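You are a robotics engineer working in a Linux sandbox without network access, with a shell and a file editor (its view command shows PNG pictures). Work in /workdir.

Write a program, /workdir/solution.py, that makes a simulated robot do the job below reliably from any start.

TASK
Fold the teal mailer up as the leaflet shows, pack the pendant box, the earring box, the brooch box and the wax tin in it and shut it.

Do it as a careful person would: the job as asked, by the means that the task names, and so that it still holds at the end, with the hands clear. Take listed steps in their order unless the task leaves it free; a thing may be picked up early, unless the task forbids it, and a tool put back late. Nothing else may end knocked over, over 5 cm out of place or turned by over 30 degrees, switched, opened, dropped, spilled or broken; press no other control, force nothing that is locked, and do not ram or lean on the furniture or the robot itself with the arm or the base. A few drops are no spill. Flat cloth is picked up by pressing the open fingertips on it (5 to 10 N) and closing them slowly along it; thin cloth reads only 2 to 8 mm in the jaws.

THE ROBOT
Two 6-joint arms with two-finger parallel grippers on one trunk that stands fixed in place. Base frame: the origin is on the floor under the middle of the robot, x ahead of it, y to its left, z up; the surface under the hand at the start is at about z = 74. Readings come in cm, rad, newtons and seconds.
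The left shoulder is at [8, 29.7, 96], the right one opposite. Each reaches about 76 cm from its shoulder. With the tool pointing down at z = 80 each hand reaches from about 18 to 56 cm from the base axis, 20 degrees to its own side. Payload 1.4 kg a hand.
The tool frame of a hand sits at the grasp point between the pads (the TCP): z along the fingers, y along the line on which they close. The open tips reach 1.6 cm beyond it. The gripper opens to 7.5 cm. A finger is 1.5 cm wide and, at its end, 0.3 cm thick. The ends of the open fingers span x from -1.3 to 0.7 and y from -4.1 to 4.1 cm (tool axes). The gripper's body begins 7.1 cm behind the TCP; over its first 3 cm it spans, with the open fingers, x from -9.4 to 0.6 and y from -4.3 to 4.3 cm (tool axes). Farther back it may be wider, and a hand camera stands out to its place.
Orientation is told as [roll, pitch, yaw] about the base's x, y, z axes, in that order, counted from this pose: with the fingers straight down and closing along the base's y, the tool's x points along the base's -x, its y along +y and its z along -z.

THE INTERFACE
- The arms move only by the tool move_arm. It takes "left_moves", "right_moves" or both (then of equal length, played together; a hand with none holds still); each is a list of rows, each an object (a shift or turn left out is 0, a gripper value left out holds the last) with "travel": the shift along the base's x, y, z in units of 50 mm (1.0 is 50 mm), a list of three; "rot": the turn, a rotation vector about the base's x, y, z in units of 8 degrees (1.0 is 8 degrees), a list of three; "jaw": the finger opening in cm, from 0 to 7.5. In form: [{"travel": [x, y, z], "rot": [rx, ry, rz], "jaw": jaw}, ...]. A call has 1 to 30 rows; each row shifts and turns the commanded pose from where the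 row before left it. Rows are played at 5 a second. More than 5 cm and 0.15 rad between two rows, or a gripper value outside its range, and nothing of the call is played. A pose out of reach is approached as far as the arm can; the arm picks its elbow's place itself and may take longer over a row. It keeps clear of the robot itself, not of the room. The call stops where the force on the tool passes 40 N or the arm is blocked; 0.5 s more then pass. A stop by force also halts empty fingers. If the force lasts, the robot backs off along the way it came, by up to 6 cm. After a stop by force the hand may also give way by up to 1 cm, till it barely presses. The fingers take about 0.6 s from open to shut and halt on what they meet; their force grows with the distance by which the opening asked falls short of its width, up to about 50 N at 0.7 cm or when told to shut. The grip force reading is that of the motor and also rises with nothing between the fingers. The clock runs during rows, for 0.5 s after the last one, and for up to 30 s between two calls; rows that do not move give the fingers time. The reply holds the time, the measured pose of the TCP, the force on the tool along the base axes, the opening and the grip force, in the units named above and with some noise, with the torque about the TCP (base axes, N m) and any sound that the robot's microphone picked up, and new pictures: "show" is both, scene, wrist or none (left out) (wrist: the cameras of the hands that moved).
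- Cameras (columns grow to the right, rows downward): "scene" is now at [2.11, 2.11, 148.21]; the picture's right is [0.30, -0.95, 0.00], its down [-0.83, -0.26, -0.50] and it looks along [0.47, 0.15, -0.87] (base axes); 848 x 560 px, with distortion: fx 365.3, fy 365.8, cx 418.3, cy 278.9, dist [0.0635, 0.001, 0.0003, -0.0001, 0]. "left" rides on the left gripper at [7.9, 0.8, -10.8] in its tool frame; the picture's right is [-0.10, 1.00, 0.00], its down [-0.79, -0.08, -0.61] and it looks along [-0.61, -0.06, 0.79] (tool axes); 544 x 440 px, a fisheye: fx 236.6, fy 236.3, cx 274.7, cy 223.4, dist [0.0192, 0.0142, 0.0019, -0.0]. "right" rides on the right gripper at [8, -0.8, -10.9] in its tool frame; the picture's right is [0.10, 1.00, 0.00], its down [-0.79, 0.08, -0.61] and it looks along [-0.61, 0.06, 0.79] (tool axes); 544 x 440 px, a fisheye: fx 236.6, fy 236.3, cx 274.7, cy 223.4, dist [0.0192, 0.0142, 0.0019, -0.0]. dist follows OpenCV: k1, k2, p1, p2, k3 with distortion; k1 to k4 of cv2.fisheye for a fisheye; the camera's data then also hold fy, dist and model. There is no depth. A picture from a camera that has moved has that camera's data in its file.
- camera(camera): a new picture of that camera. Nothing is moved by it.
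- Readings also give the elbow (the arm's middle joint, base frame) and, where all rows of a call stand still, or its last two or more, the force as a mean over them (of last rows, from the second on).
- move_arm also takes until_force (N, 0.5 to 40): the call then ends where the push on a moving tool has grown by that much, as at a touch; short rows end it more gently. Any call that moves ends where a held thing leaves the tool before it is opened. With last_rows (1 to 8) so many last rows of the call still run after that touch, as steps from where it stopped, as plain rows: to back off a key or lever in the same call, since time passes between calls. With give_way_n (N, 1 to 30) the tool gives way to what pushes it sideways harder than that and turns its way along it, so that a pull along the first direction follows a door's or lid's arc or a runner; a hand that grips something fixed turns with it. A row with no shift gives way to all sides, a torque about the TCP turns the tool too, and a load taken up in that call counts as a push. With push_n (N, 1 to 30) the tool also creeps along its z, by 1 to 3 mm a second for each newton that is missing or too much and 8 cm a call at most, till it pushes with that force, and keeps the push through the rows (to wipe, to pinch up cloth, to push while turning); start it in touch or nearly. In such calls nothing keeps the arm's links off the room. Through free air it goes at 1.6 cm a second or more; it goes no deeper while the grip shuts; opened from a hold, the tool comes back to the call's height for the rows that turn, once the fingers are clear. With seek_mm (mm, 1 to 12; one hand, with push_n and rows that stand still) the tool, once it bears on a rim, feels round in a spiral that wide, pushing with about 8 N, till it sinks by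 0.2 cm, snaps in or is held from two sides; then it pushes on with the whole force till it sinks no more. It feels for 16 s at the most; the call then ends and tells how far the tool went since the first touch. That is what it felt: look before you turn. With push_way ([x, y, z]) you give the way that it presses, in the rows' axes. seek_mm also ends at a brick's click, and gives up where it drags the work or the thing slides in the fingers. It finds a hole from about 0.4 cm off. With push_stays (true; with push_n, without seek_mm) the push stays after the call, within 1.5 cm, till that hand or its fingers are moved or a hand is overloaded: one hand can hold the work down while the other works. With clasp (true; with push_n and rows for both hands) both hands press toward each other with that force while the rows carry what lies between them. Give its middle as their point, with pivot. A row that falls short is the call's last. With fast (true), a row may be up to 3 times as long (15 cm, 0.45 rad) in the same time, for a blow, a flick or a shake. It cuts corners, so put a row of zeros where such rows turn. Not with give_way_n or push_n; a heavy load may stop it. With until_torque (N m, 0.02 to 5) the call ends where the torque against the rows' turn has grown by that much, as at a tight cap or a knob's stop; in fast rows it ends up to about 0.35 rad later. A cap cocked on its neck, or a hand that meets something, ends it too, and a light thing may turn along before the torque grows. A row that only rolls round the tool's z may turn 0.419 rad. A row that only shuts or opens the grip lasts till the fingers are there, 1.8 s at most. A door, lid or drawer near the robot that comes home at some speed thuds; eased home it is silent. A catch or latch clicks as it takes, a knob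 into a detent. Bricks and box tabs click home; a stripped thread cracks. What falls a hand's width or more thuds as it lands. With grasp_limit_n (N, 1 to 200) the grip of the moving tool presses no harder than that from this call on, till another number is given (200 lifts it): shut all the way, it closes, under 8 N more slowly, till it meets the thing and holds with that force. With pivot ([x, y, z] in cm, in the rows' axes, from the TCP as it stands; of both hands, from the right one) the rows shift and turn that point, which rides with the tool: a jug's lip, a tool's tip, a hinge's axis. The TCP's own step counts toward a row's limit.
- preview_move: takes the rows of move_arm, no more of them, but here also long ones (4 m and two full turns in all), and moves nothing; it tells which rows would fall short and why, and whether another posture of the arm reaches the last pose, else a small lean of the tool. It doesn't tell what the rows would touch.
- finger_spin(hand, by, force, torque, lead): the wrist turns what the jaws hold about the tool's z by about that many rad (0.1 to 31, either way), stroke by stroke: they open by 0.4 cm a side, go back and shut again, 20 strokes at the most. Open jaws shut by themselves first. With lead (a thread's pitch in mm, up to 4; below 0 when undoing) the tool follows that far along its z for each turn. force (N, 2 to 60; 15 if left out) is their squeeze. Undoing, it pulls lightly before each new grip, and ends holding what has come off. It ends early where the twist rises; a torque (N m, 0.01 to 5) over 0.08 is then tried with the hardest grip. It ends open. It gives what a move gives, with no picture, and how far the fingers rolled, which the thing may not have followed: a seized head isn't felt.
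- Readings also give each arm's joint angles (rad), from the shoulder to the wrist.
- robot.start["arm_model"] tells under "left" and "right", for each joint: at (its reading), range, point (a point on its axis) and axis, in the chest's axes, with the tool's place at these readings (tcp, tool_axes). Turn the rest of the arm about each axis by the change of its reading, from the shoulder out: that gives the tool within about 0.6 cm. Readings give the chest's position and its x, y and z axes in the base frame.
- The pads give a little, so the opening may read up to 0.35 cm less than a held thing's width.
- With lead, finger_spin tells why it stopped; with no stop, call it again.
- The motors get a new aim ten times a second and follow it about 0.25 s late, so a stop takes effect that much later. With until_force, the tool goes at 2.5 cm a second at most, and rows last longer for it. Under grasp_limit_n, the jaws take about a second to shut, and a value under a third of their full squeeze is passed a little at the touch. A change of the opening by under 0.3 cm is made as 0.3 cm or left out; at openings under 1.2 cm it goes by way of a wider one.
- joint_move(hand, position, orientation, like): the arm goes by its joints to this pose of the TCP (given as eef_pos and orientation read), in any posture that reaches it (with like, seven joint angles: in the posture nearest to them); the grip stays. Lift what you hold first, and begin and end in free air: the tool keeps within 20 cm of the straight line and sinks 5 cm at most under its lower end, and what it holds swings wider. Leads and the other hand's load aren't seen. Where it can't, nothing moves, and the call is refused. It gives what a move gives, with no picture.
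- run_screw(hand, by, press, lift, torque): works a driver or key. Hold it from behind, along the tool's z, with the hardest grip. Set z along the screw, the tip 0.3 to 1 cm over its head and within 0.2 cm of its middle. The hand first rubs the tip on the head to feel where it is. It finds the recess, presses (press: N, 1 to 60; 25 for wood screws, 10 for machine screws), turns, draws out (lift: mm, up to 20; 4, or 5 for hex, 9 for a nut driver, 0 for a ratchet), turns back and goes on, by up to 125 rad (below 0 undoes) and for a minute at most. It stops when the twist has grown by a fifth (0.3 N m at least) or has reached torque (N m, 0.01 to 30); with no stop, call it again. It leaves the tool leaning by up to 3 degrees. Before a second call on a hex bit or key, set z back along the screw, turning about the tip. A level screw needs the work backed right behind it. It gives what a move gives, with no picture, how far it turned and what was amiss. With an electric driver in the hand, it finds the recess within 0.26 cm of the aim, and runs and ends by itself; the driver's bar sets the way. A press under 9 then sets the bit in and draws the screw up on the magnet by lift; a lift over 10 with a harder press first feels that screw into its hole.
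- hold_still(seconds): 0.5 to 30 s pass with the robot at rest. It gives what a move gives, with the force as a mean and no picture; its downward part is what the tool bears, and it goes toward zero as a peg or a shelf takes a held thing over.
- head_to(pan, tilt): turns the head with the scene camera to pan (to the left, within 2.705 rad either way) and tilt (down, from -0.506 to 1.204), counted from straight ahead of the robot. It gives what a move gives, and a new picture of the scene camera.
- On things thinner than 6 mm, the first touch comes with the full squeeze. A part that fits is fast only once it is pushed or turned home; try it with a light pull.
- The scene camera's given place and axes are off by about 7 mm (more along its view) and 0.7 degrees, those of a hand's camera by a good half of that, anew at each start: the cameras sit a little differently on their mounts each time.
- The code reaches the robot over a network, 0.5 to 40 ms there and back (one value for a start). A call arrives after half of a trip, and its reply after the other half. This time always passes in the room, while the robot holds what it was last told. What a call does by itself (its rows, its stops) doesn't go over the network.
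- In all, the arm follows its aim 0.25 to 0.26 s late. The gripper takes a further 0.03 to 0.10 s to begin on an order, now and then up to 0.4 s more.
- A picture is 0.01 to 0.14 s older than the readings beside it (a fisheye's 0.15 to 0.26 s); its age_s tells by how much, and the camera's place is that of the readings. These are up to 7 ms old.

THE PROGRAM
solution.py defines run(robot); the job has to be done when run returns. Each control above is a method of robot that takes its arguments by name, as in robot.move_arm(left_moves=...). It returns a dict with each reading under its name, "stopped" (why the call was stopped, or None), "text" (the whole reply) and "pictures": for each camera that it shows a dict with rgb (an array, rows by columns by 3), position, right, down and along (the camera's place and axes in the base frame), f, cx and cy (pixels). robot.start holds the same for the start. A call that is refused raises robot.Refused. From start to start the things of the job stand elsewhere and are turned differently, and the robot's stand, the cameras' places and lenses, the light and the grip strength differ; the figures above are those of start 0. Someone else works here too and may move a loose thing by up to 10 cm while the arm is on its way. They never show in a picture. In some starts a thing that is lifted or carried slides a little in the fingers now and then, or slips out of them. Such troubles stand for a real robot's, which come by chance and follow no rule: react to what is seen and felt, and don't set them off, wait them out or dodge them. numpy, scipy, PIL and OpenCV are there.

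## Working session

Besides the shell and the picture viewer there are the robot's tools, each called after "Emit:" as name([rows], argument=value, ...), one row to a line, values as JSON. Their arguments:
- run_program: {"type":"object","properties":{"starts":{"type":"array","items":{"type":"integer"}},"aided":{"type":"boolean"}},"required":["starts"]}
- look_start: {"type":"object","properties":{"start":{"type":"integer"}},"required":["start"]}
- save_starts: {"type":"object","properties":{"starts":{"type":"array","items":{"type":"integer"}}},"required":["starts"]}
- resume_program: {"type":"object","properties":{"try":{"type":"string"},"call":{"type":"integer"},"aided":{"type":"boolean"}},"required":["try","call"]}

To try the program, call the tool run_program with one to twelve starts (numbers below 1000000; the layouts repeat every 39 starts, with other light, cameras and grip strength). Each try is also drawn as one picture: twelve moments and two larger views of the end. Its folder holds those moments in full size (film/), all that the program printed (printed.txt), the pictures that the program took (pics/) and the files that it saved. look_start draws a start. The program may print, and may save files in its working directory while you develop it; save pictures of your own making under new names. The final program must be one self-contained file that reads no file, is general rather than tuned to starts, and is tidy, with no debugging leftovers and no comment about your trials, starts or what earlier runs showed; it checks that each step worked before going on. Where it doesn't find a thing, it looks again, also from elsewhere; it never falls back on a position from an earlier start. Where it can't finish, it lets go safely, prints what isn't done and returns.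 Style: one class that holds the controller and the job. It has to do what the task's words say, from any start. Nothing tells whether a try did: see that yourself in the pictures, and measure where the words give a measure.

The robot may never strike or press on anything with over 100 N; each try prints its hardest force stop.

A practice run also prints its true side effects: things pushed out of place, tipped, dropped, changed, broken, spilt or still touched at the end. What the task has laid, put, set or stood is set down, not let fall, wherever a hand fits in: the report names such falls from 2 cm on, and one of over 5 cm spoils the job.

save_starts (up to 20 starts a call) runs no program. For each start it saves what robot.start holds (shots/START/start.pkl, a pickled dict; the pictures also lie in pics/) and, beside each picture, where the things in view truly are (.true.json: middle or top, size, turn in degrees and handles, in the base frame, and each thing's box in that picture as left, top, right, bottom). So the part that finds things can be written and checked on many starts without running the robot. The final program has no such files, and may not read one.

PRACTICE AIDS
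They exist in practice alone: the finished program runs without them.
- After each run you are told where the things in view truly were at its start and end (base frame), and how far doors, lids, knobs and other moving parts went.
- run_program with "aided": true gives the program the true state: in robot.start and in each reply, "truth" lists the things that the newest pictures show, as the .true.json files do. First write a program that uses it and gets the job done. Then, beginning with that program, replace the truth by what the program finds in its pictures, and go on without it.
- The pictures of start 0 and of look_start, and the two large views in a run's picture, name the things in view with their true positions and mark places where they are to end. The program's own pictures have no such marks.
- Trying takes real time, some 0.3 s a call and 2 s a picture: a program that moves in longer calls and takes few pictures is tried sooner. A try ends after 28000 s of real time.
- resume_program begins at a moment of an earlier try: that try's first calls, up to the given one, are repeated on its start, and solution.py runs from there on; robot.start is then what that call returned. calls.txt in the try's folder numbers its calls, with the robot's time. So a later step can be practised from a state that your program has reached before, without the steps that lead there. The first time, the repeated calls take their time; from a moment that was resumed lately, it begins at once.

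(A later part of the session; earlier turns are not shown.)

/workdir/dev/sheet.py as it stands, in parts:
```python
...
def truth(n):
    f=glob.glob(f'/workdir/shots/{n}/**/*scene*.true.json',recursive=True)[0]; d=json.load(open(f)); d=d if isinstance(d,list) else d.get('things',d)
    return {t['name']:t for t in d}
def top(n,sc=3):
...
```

Emit:
resume_program(try="031_start33", call=88, aided=true)

```text
start 33: the program ran to its end; ended at 363 s after 108 calls; force stops 1, the hardest at 40 N; side effects: none; picture: runs/034_start33/film.png
truly, at the start (base frame, cm): teal mailer middle [42.1, 2.7, 74.1], turned -84.0 degrees; pendant box middle [45.8, 27.1, 74.9], turned -30.0 degrees; teal mailer inside top [42.5, 2.7, 74.3], turned -84.0 degrees; earring box middle [59.0, -16.9, 74.9], turned -66.0 degrees; brooch box middle [55.1, -24.2, 74.9], turned 57.0 degrees; wax tin middle [47.3, 19.7, 74.8], turned -55.0 degrees; teal mailer right front ear middle [35.5, -8.7, 74.1], turned to -0.0 degrees (shut 90.0, open 0.0); teal mailer right outer wall middle [43.2, -8.8, 74.1], turned to -0.0 degrees (shut 90.0, open 0.0); teal mailer front wall middle [34.4, 1.9, 74.1], turned to 0.0 degrees (shut 90.0, open 0.0); teal mailer right wall top middle [43.5, -11.7, 74.1], turned to -0.0 degrees (shut 90.0, open 0.0); teal mailer right inner wall middle [43.8, -14.6, 74.1], turned to -0.0 degrees (shut 90.0, open 0.0); teal mailer right back ear middle [50.8, -7.2, 74.1], turned to 0.0 degrees (shut 90.0, open 0.0); teal mailer left front ear middle [33.5, 12.6, 74.1], turned to -0.0 degrees (shut 90.0, open 0.0); teal mailer back wall middle [49.9, 3.4, 74.1], turned to -0.0 degrees (shut 90.0, open 0.0); teal mailer left outer wall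 middle [41.0, 14.1, 74.1], turned to -0.0 degrees (shut 90.0, open 0.0); teal mailer right lid wing middle [58.5, -5.4, 74.1], turned to 0.0 degrees (shut 90.0, open 0.0)
truly, at the end (base frame, cm): teal mailer middle [43.2, -2.0, 74.1], turned -109.0 degrees; pendant box middle [45.8, 27.1, 74.9], turned -30.0 degrees; teal mailer inside top [43.6, -2.2, 74.3], turned -109.0 degrees; earring box middle [59.0, -16.9, 74.9], turned -66.0 degrees; brooch box middle [55.1, -24.2, 74.9], turned 57.0 degrees; wax tin middle [54.8, 19.7, 74.8], turned -33.0 degrees; teal mailer left outer wall middle [47.0, 8.8, 74.2], turned to 0.3 degrees (shut 90.0, open 0.0); teal mailer left wall top middle [48.0, 11.6, 74.2], turned to 1.2 degrees (shut 90.0, open 0.0); teal mailer left back ear middle [49.7, 5.3, 77.1], turned to 74.7 degrees (shut 90.0, open 0.0); teal mailer right outer wall middle [39.4, -12.9, 74.2], turned to 0.8 degrees (shut 90.0, open 0.0); teal mailer left front ear middle [39.6, 10.6, 74.8], turned to -1.2 degrees (shut 90.0, open 0.0); teal mailer left inner wall middle [48.9, 14.3, 74.9], turned to 15.1 degrees (shut 90.0, open 0.0); teal mailer right front ear middle [32.5, -9.7, 74.9], turned to 0.6 degrees (shut 90.0, open 0.0); teal mailer right back ear middle [44.9, -14.0, 76.6], turned to 5.3 degrees (shut 90.0, open 0.0); teal mailer right wall top middle [38.4, -15.7, 74.2], turned to 0.5 degrees (shut 90.0, open 0.0); teal mailer front wall middle [35.9, 0.5, 74.9], turned to 16.2 degrees (shut 90.0, open 0.0)
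truly, parts that move: teal mailer right front ear turns from 90 (shut) to 0 (open) degrees: -0 at the start, -0 to 0.7 on the way, 0.6 at the end; teal mailer right outer wall turns from 90 (shut) to 0 (open) degrees: -0 at the start, -0 to 1.7 on the way, 0.8 at the end; teal mailer front wall turns from 90 (shut) to 0 (open) degrees: 0 at the start, 0 to 28.3 on the way, 16.2 at the end; teal mailer right wall top turns from 90 (shut) to 0 (open) degrees: -0 at the start, -0 to 1.1 on the way, 0.5 at the end; teal mailer right inner wall turns from 90 (shut) to 0 (open) degrees: -0 at the start, -0 to 12.2 on the way, 12.2 at the end; teal mailer right back ear turns from 90 (shut) to 0 (open) degrees: 0 at the start, -7.8 to 9.5 on the way, 5.3 at the end; teal mailer left front ear turns from 90 (shut) to 0 (open) degrees: -0 at the start, -1.4 to -0 on the way, -1.2 at the end; teal mailer back wall turns from 90 (shut) to 0 (open) degrees: -0 at the start, -0.1 to 92.8 on the way, 75.4 at the end
[137] r [8.2 6.5 4.3] g0.0/44 back=80.9 RbackE=8.6 Rwing=-14.5  | hold [-0.4  3.9 -0.1] [-2.  6. 23.] 45.9 0.4 74.1 -5.0
  [138]  the left forearm leant on something, up to 14 N
  [139]  the left forearm leant on something, up to 17 N
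  [143] r [-0.8  2.4  4.2] g0.0/45 back=75.4 RbackE=5.3 Rwing=-1.5  | hold [-1.4  3.  -0. ] [-2.  3. 26.] 43.6 -0.2 74.1 -20.0
ears [149] tuck=1.3 LfrontE=-1.2 RbackE=5.3 Ltop=0.7 Linner=13.4 Rinner=12.2 Rwing=-1.5 P [ 43.7  -0.2 -19.9]
== saved ears call 150 t 312.8
  [156] l [-0.7 17.8  4.6] g0.0/10 Linner=15.1  | hold [-0.5  5.   1.3] [-0.  0.  1.] 43.2 -2.0 74.1 -19.0
  [158] l [-0.8 12.   9.4] g0.0/9 Lwing=12.2  | hold [-0.5  5.   1.3] [ 0. -0.  0.] 43.2 -2.0 74.1 -19.0
  [160] l [-0.8  5.6  9. ] g0.0/10   | hold [-0.5  5.   1.3] [0. 0. 0.] 43.2 -2.0 74.1 -19.0
  [162] l [-0.9  5.7  7.7] g2.4/0   | hold [-0.5  5.   1.3] [ 1. -1.  0.] 43.2 -2.0 74.1 -19.0
  [164] l [-1.   7.4  6.9] g6.0/0   | hold [-0.5  5.   1.3] [ 0. -0.  0.] 43.2 -2.0 74.1 -19.0
  [166] l [-0.8  7.   4. ] g5.0/0   | hold [-0.5  5.   1.3] [-0. -0.  0.] 43.2 -2.0 74.1 -19.0
  [168] l [-0.6  7.3  2.2] g3.8/0   | hold [-0.5  5.   1.3] [ 1. -1.  1.] 43.2 -2.0 74.1 -19.0
  [170] l [-0.5  8.3  1.3] g2.2/0   | hold [-0.5  5.   1.3] [ 1. -0.  1.] 43.2 -2.0 74.1 -19.0
  [172] l [-0.6  8.5  1.1] g0.0/44   | hold [-0.5  5.   1.3] [-0.  1.  0.] 43.2 -2.0 74.1 -19.0
  [174] l [-0.6  8.5  1.1] g0.0/45   43.2 -2.0 74.1 -19.0
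== saved left call 175 t 342.6
  [179] r [ 1.1 13.9  7.6] g0.0/45   43.2 -2.0 74.1 -19.0
  [181] r [ 1.   8.2 12.5] g0.0/45   43.2 -2.0 74.1 -19.0
  [183] r [ 0.9  1.9 12. ] g0.0/44   43.2 -2.0 74.1 -19.0
  [185] r [ 0.8  2.  10.5] g2.4/0   43.2 -2.0 74.1 -19.0
  [187] r [0.8 3.8 9.7] g6.0/0   43.2 -2.0 74.1 -19.0
  [188]  right hand out of reach, approached as far as the arm can: row 2 (row 2: the arm would meet the other arm; short by 0.6 cm and 0.0 rad)
  [189] r [0.8 3.8 9.3] g5.7/0   43.2 -2.0 74.1 -19.0
  [190]  right hand out of reach, approached as far as the arm can: row 1 (row 1: the arm would meet the other arm; short by 0.7 cm and 0.017 rad)
  [191] r [0.7 3.8 9.2] g4.8/0   43.2 -2.0 74.1 -19.0
  [192]  right hand out of reach, approached as far as the arm can: row 1 (row 1: the arm would meet the other arm; short by 0.8 cm and 0.017 rad)
  [193] r [0.7 3.8 9.1] g3.9/0   43.2 -2.0 74.1 -19.0
  [194]  the right forearm leant on something, up to 4 N
  [195] r [-0.7  8.4  1.3] g0.0/1   43.2 -2.0 74.1 -19.0
== saved right call 196 t 362.7
```

```bash
cd /workdir/runs/034_start33; head -24 printed.txt | cut -c1-220
```

```text
  [93] l [ 5.1  5.6 13.3] g7.5/1 back=72.6 lid=8.6 Rtop=1.1 Rinner=12.2 Lwing=18.8  | hold [-0.6  6.1  0. ] [ 0.  3. 25.] 38.9 0.7 74.1 1.0
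  [97] l [-8.1  5.9  5.6] g7.5/0 lid=14.6 RbackE=-4.2 Lwing=17.0  | hold [-1.7 11.3  0. ] [ 2.  1. 19.] 38.4 0.6 74.1 3.0
back [103] RfrontE=0.7 LbackE=-1.1 Ltop=1.1 Rtop=1.1 Linner=13.3 Rinner=12.2 Lwing=17.0 P [38.4  0.7  2.6]
  [107] stopped in row 4 (left hand): the force on the tool passed its limit at 40 N (the readings are from after the stop); the commanded pose is now the measured one stopped in row 4 (left hand): the force on the tool 
  [108] l [-2.4  3.5  1.7] g0.0/10 front=28.3 lid=0.0 RbackE=-1.1  | hold [2.1 1.9 0.6] [1. 0. 2.] 45.1 -0.4 74.2 -11.0
front [114] RfrontE=0.7 RbackE=-1.0 Ltop=0.8 Rtop=0.7 Linner=13.4 Rinner=12.2 P [ 45.   -0.3 -11. ]
== saved front call 115 t 214.7
  [120] l [2.7 6.2 1.7] g0.0/9 front=17.4 back=75.2 LbackE=129.0  | hold [-0.3  2.3  0.5] [ 1. -1.  2.] 45.1 -0.6 74.1 -13.0
  [126] l [-2.8  6.1  1.4] g0.0/9 LbackE=74.9  | hold [-0.3  2.3  0.5] [ 0. -1.  2.] 45.1 -0.6 74.1 -13.0
ears [132] LfrontE=-1.4 RbackE=-1.0 Ltop=0.7 Rtop=0.7 Linner=13.4 Rinner=12.2 P [ 45.1  -0.6 -12.8]
  [136]  the left forearm leant on something, up to 10 N
  [137] r [8.2 6.5 4.3] g0.0/44 back=80.9 RbackE=8.6 Rwing=-14.5  | hold [-0.4  3.9 -0.1] [-2.  6. 23.] 45.9 0.4 74.1 -5.0
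  [138]  the left forearm leant on something, up to 14 N
  [139]  the left forearm leant on something, up to 17 N
  [143] r [-0.8  2.4  4.2] g0.0/45 back=75.4 RbackE=5.3 Rwing=-1.5  | hold [-1.4  3.  -0. ] [-2.  3. 26.] 43.6 -0.2 74.1 -20.0
ears [149] tuck=1.3 LfrontE=-1.2 RbackE=5.3 Ltop=0.7 Linner=13.4 Rinner=12.2 Rwing=-1.5 P [ 43.7  -0.2 -19.9]
== saved ears call 150 t 312.8
  [156] l [-0.7 17.8  4.6] g0.0/10 Linner=15.1  | hold [-0.5  5.   1.3] [-0.  0.  1.] 43.2 -2.0 74.1 -19.0
  [158] l [-0.8 12.   9.4] g0.0/9 Lwing=12.2  | hold [-0.5  5.   1.3] [ 0. -0.  0.] 43.2 -2.0 74.1 -19.0
  [160] l [-0.8  5.6  9. ] g0.0/10   | hold [-0.5  5.   1.3] [0. 0. 0.] 43.2 -2.0 74.1 -19.0
  [162] l [-0.9  5.7  7.7] g2.4/0   | hold [-0.5  5.   1.3] [ 1. -1.  0.] 43.2 -2.0 74.1 -19.0
  [164] l [-1.   7.4  6.9] g6.0/0   | hold [-0.5  5.   1.3] [ 0. -0.  0.] 43.2 -2.0 74.1 -19.0
  [166] l [-0.8  7.   4. ] g5.0/0   | hold [-0.5  5.   1.3] [-0. -0.  0.] 43.2 -2.0 74.1 -19.0
  [168] l [-0.6  7.3  2.2] g3.8/0   | hold [-0.5  5.   1.3] [ 1. -1.  1.] 43.2 -2.0 74.1 -19.0
```

```bash
cd /workdir/runs/034_start33; sed -n 4p printed.txt; sed -n 103,110p calls.txt | cut -c1-600; ls film
```

```text
  [107] stopped in row 4 (left hand): the force on the tool passed its limit at 40 N (the readings are from after the stop); the commanded pose is now the measured one stopped in row 4 (left hand): the force on the tool passed its limit at 40 N (the readings are from after the stop); the commanded pose is now the mea
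103 180.0 s camera
104 184.0 s move_arm
105 186.0 s move_arm
106 189.7 s move_arm
107 191.2 s move_arm
108 196.0 s move_arm
109 201.5 s hold_still
110 203.5 s move_arm
00_134s.png
01_168s.png
02_202s.png
03_225s.png
04_263s.png
05_294s.png
06_325s.png
07_332s.png
08_337s.png
09_351s.png
10_357s.png
11_363s.png
```

```bash
cd /workdir/dev; cat sheet.py; python - <<'E'
from sheet import *
for n in range(39):
    T=truth(n); m=T['teal mailer']
    it=' '.join(f"{k[0]}({T[k]['centre'][0]:.0f},{T[k]['centre'][1]:.0f})" for k in('pendant box','wax tin','earring box','brooch box') if k in T)
    print(n,f"({m['centre'][0]:.0f},{m['centre'][1]:.0f},{(m['yaw']+270)%360-180:.0f})",it,[k for k in T if 'mailer' not in k and 'box' not in k and 'tin' not in k])
E
```

```text
import pickle,json,glob,sys
from job import *
def truth(n):
    f=glob.glob(f'/workdir/shots/{n}/**/*scene*.true.json',recursive=True)[0]; d=json.load(open(f)); d=d if isinstance(d,list) else d.get('things',d)
    return {t['name']:t for t in d}
def top(n,sc=3):
    st=pickle.load(open(f'/workdir/shots/{n}/start.pkl','rb')); p=dict(st['pictures']['scene'])
    p['eye']=(np.array(p['position']),upright(np.stack([p['right'],p['down'],p['along']],1)))
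    X,Y=np.meshgrid(np.arange(95,5,-1/sc),np.arange(55,-60,-1/sc),indexing='ij'); im=sample(p['rgb'],project(p,np.stack([X,Y,X*0+74],-1))).copy()
    im=np.clip(im*1.4,0,255).astype(np.uint8)
    px=lambda x,y:(int((55-y)*sc),int((95-x)*sc))
    for x in(20,40,60,80): cv2.line(im,px(x,55),px(x,52),(255,255,255),1); cv2.line(im,px(x,1),px(x,-1),(255,255,255),1)
    T=truth(n)
    for k,c in(('pendant box',(0,0,255)),('wax tin',(255,0,0)),('earring box',(255,0,255)),('brooch box',(255,255,255))):
        if k in T: cv2.circle(im,px(*T[k]['centre'][:2]),int(2.8*sc),c,1)
    m=T['teal mailer']; rot,o=frame([*m['centre'][:2],m['yaw']+90])
    for P in PANELS.values(): cv2.polylines(im,[np.array([px(*q) for q in P[3]@rot[:2,:2].T+o[:2]])],True,(0,255,255),1)
    cv2.putText(im,str(n),(3,16),0,.6,(255,255,0),2); return im
if __name__=='__main__':
    for k,ns in enumerate((range(0,20),range(20,39))):
        ims=[top(n) for n in ns]; ims+= [ims[0]*0]*(20-len(ims))
        cv2.imwrite(f'/tmp/sheet{k}.png',np.vstack([np.hstack(ims[i:i+5]) for i in range(0,20,5)])[...,::-1])
0 (37,8,-5) p(54,33) w(46,35) e(41,-16) b(50,-16) []
1 (38,3,-12) p(68,24) w(54,31) e(48,-14) b(61,-19) []
2 (47,-5,-10) p(48,19) w(69,12) e(70,-22) b(65,-32) []
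3 (46,-7,31) p(47,27) w(63,27) e(66,-14) b(32,-16) []
4 (49,-6,-1) p(57,17) w(72,10) e(69,-25) b(45,-30) []
5 (44,-5,16) p(62,18) w(43,26) e(67,-19) b(55,-30) []
6 (35,7,-14) p(58,17) w(30,31) e(32,-19) b(52,-24) []
7 (46,-8,-23) p(45,17) w(57,20) e(45,-32) b(60,-31) []
8 (30,1,-36) p(50,24) w(54,14) e(48,-24) b(36,-32) []
9 (47,-8,17) p(65,30) w(68,13) e(66,-26) b(72,-19) []
10 (34,10,-112) p(54,29) w(45,27) e(46,-24) b(49,-13) []
11 (38,-11,-18) p(41,21) w(59,17) e(56,-31) b(50,-39) []
12 (42,6,6) p(36,30) w(49,29) e(56,-16) b(72,19) []
13 (42,-20,-2) p(55,14) w(52,2) e(56,-37) b(61,-41) []
14 (35,2,10) p(47,28) w(55,24) e(38,-25) b(47,-18) []
15 (31,-2,8) p(40,24) w(47,21) e(64,-27) b(55,-11) []
16 (40,-15,-12) p(50,12) w(55,23) e(56,-34) b(53,-41) []
17 (29,11,-29) p(22,32) w(30,34) e(43,-29) b(33,-22) []
18 (44,-3,12) p(49,20) w(65,15) e(70,-16) b(72,-34) []
19 (46,3,25) p(51,24) w(60,30) e(52,-27) b(61,-24) []
20 (37,-6,-10) p(48,18) w(55,20) e(53,-33) b(46,-38) []
21 (45,7,-36) p(38,23) w(45,32) e(49,-19) b(43,-26) []
22 (30,-8,-29) p(59,13) w(46,13) e(30,-30) b(46,-34) []
23 (34,-8,27) p(53,19) w(40,15) e(50,-28) b(36,-35) []
24 (35,6,-6) p(50,33) w(61,16) e(45,-25) b(57,-12) []
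25 (48,-8,-30) p(41,13) w(64,15) e(53,-32) b(65,-35) []
26 (40,8,-14) p(36,34) w(60,30) e(50,-15) b(64,-20) []
27 (36,2,-1) p(45,26) w(60,13) e(64,-20) b(44,-26) []
28 (26,5,-2) p(52,24) w(42,35) e(36,-13) b(52,-13) []
29 (48,-4,-117) p(40,19) w(62,14) e(47,-35) b(58,-27) []
30 (44,-8,33) p(32,16) w(41,16) e(55,-32) b(46,-41) []
31 (39,2,-3) p(30,22) w(51,27) e(53,-28) b(50,-20) []
32 (35,9,-27) p(28,32) w(55,20) e(48,-19) b(39,-20) []
33 (42,3,6) p(46,27) w(47,20) e(59,-17) b(55,-24) []
34 (51,-19,136) p(58,4) w(46,12) e(69,-39) b(74,-17) []
35 (35,4,-18) p(50,29) w(52,21) e(35,-21) b(48,-22) []
36 (40,10,10) p(53,36) w(48,26) e(43,-26) b(52,-14) []
37 (45,-7,4) p(57,14) w(73,15) e(59,-25) b(53,-35) []
38 (44,-3,102) p(40,30) w(51,28) e(32,-19) b(48,-27) []
```

```bash
cd /workdir/dev; python - <<'E'
from sheet import *
ns=[2,4,9,18,34,10,29,38,13,28,17,8]
ims=[top(n,3) for n in ns]
cv2.imwrite('/workdir/v.png',np.vstack([np.hstack(ims[i:i+4]) for i in range(0,12,4)])[...,::-1])
E
```

```text
(no output)
```

View /workdir/v.png

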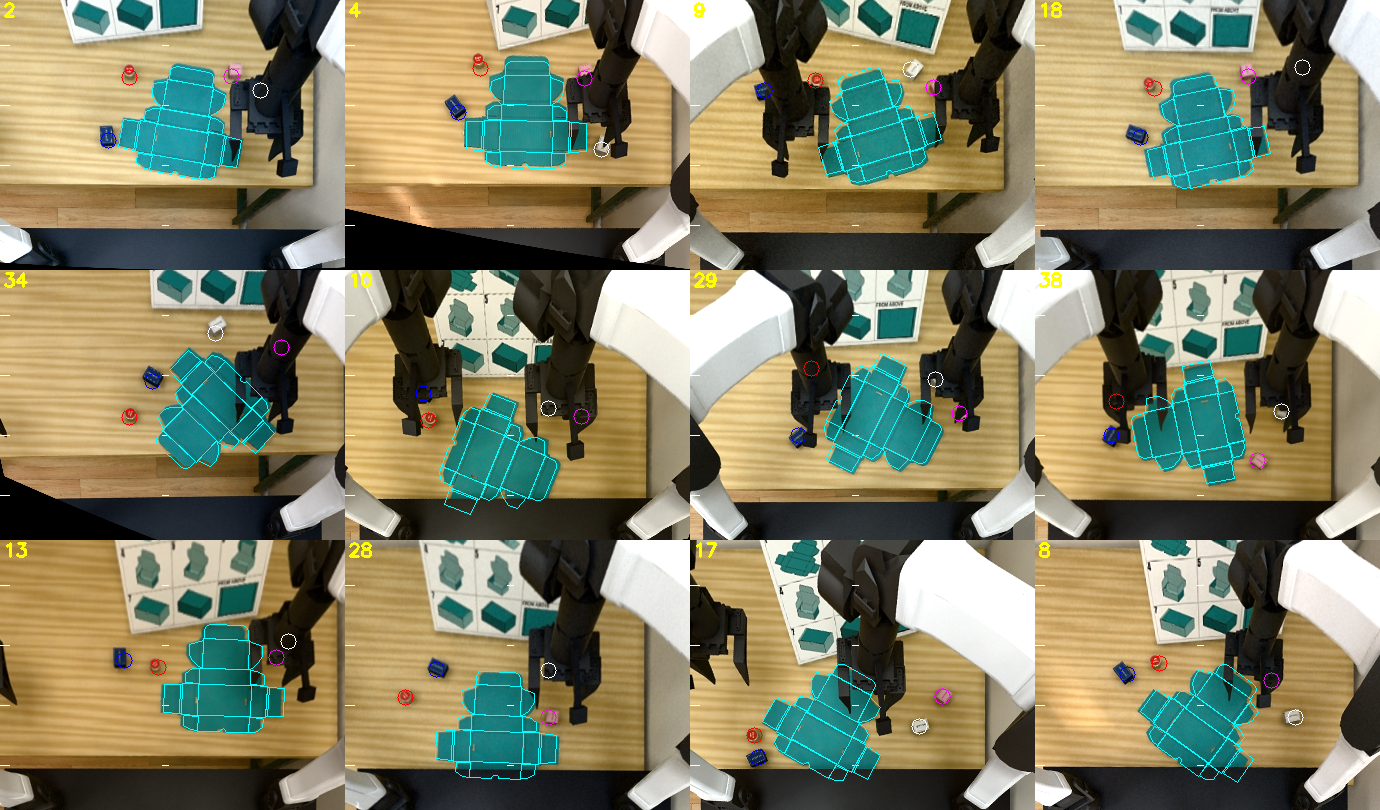

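```bash
cd /workdir/dev; cat p3_cal.py
```

```text
    # ---- the cameras ----

    def eye(self, picture, flaws):
        """Where a picture was truly taken from, given the flaws of its camera and arm."""
        place, axes = picture['told']
        if picture['camera'] == 'scene':
            return place + axes @ flaws[:3], axes @ spin(np.radians(flaws[3:]))
        told_tcp, told_rot = picture['tool']
        tcp, rot = self.true_pose(picture['camera'], picture['joints'], flaws)
        return (tcp + rot @ (told_rot.T @ (place - told_tcp) + flaws[9:12]),
                rot @ spin(np.radians(flaws[12:])) @ told_rot.T @ axes)

    def snap(self, camera='scene'):
        """A new picture, with its viewpoint and with maps of how much each pixel looks like card and like wood."""
        picture = dict(self.robot.camera(camera=camera)['pictures'][camera], camera=camera)
        picture['told'] = (np.array(picture['position']),
                           upright(np.stack([picture['right'], picture['down'], picture['along']], 1)))
        if camera != 'scene':
            picture['joints'] = self.read_joints(camera)
            picture['tool'] = self.forward(camera, picture['joints'])[:2]
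        picture['eye'] = self.eye(picture, self.scene_flaws if camera == 'scene' else self.flaws[camera])
        return self.colour_maps(picture)

    @staticmethod
    def colour_maps(picture):
        sharp = picture['rgb'].astype(np.float32)
        r, g, b = cv2.split(cv2.GaussianBlur(sharp, (0, 0), 0.8))
        total = r + g + b + 25
        picture['teal'], picture['wood'] = ((g + b) / 2 - r) / total, (r - b) / total
        wood = picture['wood'] > 0.1
        ratio = np.median((g + b)[wood] / (r[wood] + 0.1)) if wood.any() else 1.3
        picture['card'] = sharp[..., 1] + sharp[..., 2] - ratio * sharp[..., 0]
        return picture

    @staticmethod
    def find_edges(picture, points, outward, reach, eye=None):
        """Looks for the step from card to table near each point. Gives its pixel, its normal and whether it is there."""
        pixels = project(picture, points, eye)
        normals = project(picture, points + 0.05 * outward, eye) - pixels
        along = project(picture, points + 0.05 * np.cross([0, 0, 1], outward), eye) - pixels
        across = np.stack([along[:, 1], -along[:, 0]], 1) / np.linalg.norm(along, axis=1)[:, None]
        normals = across * np.sign((across * normals).sum(1))[:, None]
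        offsets = np.arange(-reach - 4, reach + 4.01, 0.5)
        ray = pixels[:, None] + normals[:, None] * offsets[None, :, None]
        card, teal, wood = (sample(picture[key], ray) for key in ('card', 'teal', 'wood'))
        k = np.arange(8, len(offsets) - 8)
        level = (card[:, k - 5] + card[:, k - 6] + card[:, k - 7]) / 6
        step = ((teal[:, k - 5] > 0.13) & (teal[:, k - 8] > 0.13) & (teal[:, k + 5] < 0.1) & (wood[:, k + 8] > 0.06)
                & (card[:, k] >= level) & (card[:, k + 1] < level))
        found = np.where(step, offsets[k] + 0.5 * (card[:, k] - level) / np.maximum(card[:, k] - card[:, k + 1], 1e-6), 1e3)
        found = found[np.arange(len(points)), np.abs(found).argmin(1)]
        return pixels + normals * found[:, None], normals, found < 1e2

    def fit_flat(self, picture, place, free_eye=False, reaches=(12, 6, 3, 2)):
        """Fits the flat mailer's outline, by its place or by the viewpoint. Gives the place and the edges seen."""
        flat, outward = EDGE_POINT[EDGE_CUT] + [0, 0, CARD], EDGE_NORMAL[EDGE_CUT]

        def pose(x):
            eye = (picture['eye'][0] + x[:3], spin(x[3:] / 20) @ picture['eye'][1]) if free_eye else picture['eye']
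            return frame(place if free_eye else place + x * [1, 1, 3]), eye

        def misfit(x):
            (rot, origin), eye = pose(x)
            miss = ((project(picture, flat[seen] @ rot.T + origin, eye) - pixels[seen]) * normals[seen]).sum(1)
            return np.r_[miss, (x - guess) * 0.05 * reach]

        guess = np.zeros(6 if free_eye else 3)
        for reach in reaches:
            (rot, origin), eye = pose(guess)
            pixels, normals, seen = self.find_edges(picture, flat @ rot.T + origin, outward @ rot.T, reach, eye)
            fit = least_squares(misfit, guess, loss='cauchy', f_scale=max(0.4, reach / 4), max_nfev=15)
            guess = fit.x
        seen[seen] = np.abs(fit.fun[:-len(guess)]) < 1.2
        return place if free_eye else place + guess * [1, 1, 3], (flat[seen], pixels[seen], normals[seen])

    def find_flat(self, picture):
        """The flat mailer's place, wherever it lies, or None."""
        grid = np.stack(np.meshgrid(np.arange(-15, 110, 0.5), np.arange(-70, 70, 0.5), [TABLE]), -1)[:, :, 0]
        pixels = project(picture, grid)
        view = (sample(picture['teal'], pixels) > 0.13) * 1.0 - (sample(picture['wood'], pixels) > 0.08)
        matches = []
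        for turn in range(-180, 180, 5):
            shape = np.zeros((113, 113), np.uint8)
            for _, _, _, outline in PANELS.values():
                cv2.fillPoly(shape, [np.round(outline @ rz(turn)[:2, :2].T * 2 + 56).astype(np.int32)], 1)
            pattern = 2.0 * shape - cv2.dilate(shape, np.ones((7, 7), np.uint8))
            score = cv2.matchTemplate(view.astype(np.float32), pattern.astype(np.float32), cv2.TM_CCORR)
            _, best, _, (i, j) = cv2.minMaxLoc(score)
            matches.append((best / np.abs(pattern).sum(), *grid[j + 56, i + 56, :2], turn))
        score, *place = max(matches)
        place, edges = self.fit_flat(picture, np.array(place))
        return place if score > 0.5 and len(edges[0]) > 60 else None

    @staticmethod
    def find_fingertips(pictures):
        """The pixel where the shut fingers end: they are the one thing that is dark in every picture."""
        light = cv2.GaussianBlur(np.max([p['rgb'].max(2) for p in pictures], 0).astype(np.float32), (0, 0), 0.6)
        tcp, rot = pictures[0]['tool']
        column, row = project(pictures[0], tcp + rot @ [0.7, 0, 1.6], pictures[0]['told']).astype(int)
        patch = cv2.resize(light[row - 30:row + 40, column - 30:column + 30], None, fx=4, fy=4)
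        rows, columns = np.nonzero(patch < (np.percentile(patch, 3) + np.percentile(patch, 30)) / 2)
        end = rows < rows.min() + 12
        return np.array([column - 30 + (columns[end].mean() + 0.5) / 4 - 0.5, row - 30 + rows.min() / 4 - 0.5])

    def viewpoints(self, hand):
        """Poses in which the hand's camera has the mailer before it, with the hand turned in different ways."""
        rot, origin = frame(self.place)
        middle = origin + rot @ [4, 0, 0]
        poses = []
        for out, ahead, turn, height in ((0, 0, 20, 12), (0, 35, 0, 7), (45, 20, 0, 7), (35, 0, -40, 12),
                                         (40, 0, -90, 8), (10, 30, -80, 8), (-10, 10, -40, 7)):
            options = []
            for x in range(31, 50, 3):
                for y in range(-12, 28, 3):
                    tcp, axes = self.to_base(hand, [x, y, height], lean(out, ahead, turn), place=(0, 0, 0))[:2]
                    camera, along = tcp + axes @ [8, 0, -11], axes @ [-0.45, 0, 0.89]
                    seen = camera + along * (camera[2] - TABLE) / max(-along[2], 0.4)
                    options.append((np.linalg.norm(seen - middle), tcp, axes))
            for _, tcp, axes in sorted(options, key=lambda option: option[0]):
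                if self.inverse(hand, tcp, axes)[1] > 0.12:
                    poses.append((tcp, axes, 0, FREE))
                    break
        return poses

    def calibrate(self):
        """Finds the mailer, and from its outline in all cameras the flaws of the arms and cameras."""
        scene = self.snap()
        self.place = self.find_flat(scene)
        if self.place is None:
            return False
        views, tips = [], {}
        for hand in SIDE:
            pictures = []
            for pose in self.viewpoints(hand):
                self.travel(hand, pose, 7)
                self.wait(0.5)
                pictures.append(self.snap(hand))
            self.park(hand)
            tips[hand] = pictures[0], self.find_fingertips(pictures)
            views += [(p, self.fit_flat(p, self.place, True, (30, 20, 10, 5, 3, 2))[1]) for p in pictures]
        again = self.find_flat(self.snap())
        views = [(p, edges) for p, edges in views if len(edges[0]) > 90]
        if again is None or np.abs(again - self.place).max() > 0.4 or any(
                sum(p['camera'] == hand for p, _ in views) < 4 for hand in SIDE):
            return False
        views.append((scene, self.fit_flat(scene, self.place, True)[1]))
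        self.adjust(views, tips)
        return True

    def adjust(self, views, tips):
        arm_spread = [1.5, 1.5, 1.5, 2, 2, 4, 0.25, 0.25, 0.2, 0.5, 0.4, 0.6, 0.4, 0.4, 0.4]
        spread = np.r_[5, 5, 5, 0.7, 0.7, 1.2, 0.7, 0.7, 0.7, arm_spread, arm_spread]

        def split(x):
            x = x * spread
            return self.place + x[:3], {'scene': x[3:9], 'left': x[9:24], 'right': x[24:]}

        def misfit(x):
            place, flaws = split(x)
            rot, origin = frame(place)
            misses = [x]
            for picture, (points, pixels, normals) in views:
                eye = self.eye(picture, flaws[picture['camera']])
                weight = 2.0 if picture['camera'] == 'scene' else 0.25
                misses.append(weight * ((project(picture, points @ rot.T + origin, eye) - pixels) * normals).sum(1))
            for hand, (picture, pixel) in tips.items():
                tcp, axes = self.true_pose(hand, picture['joints'], flaws[hand])
                misses.append(project(picture, tcp + axes @ [0.6, 0, 1.5], self.eye(picture, flaws[hand])) - pixel)
            return np.concatenate(misses)

        fit = least_squares(misfit, np.zeros(len(spread)), loss='soft_l1', f_scale=2, max_nfev=25)
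        self.place, self.flaws = split(fit.x)
        self.scene_flaws = self.flaws.pop('scene')
        self.fit = fit
```

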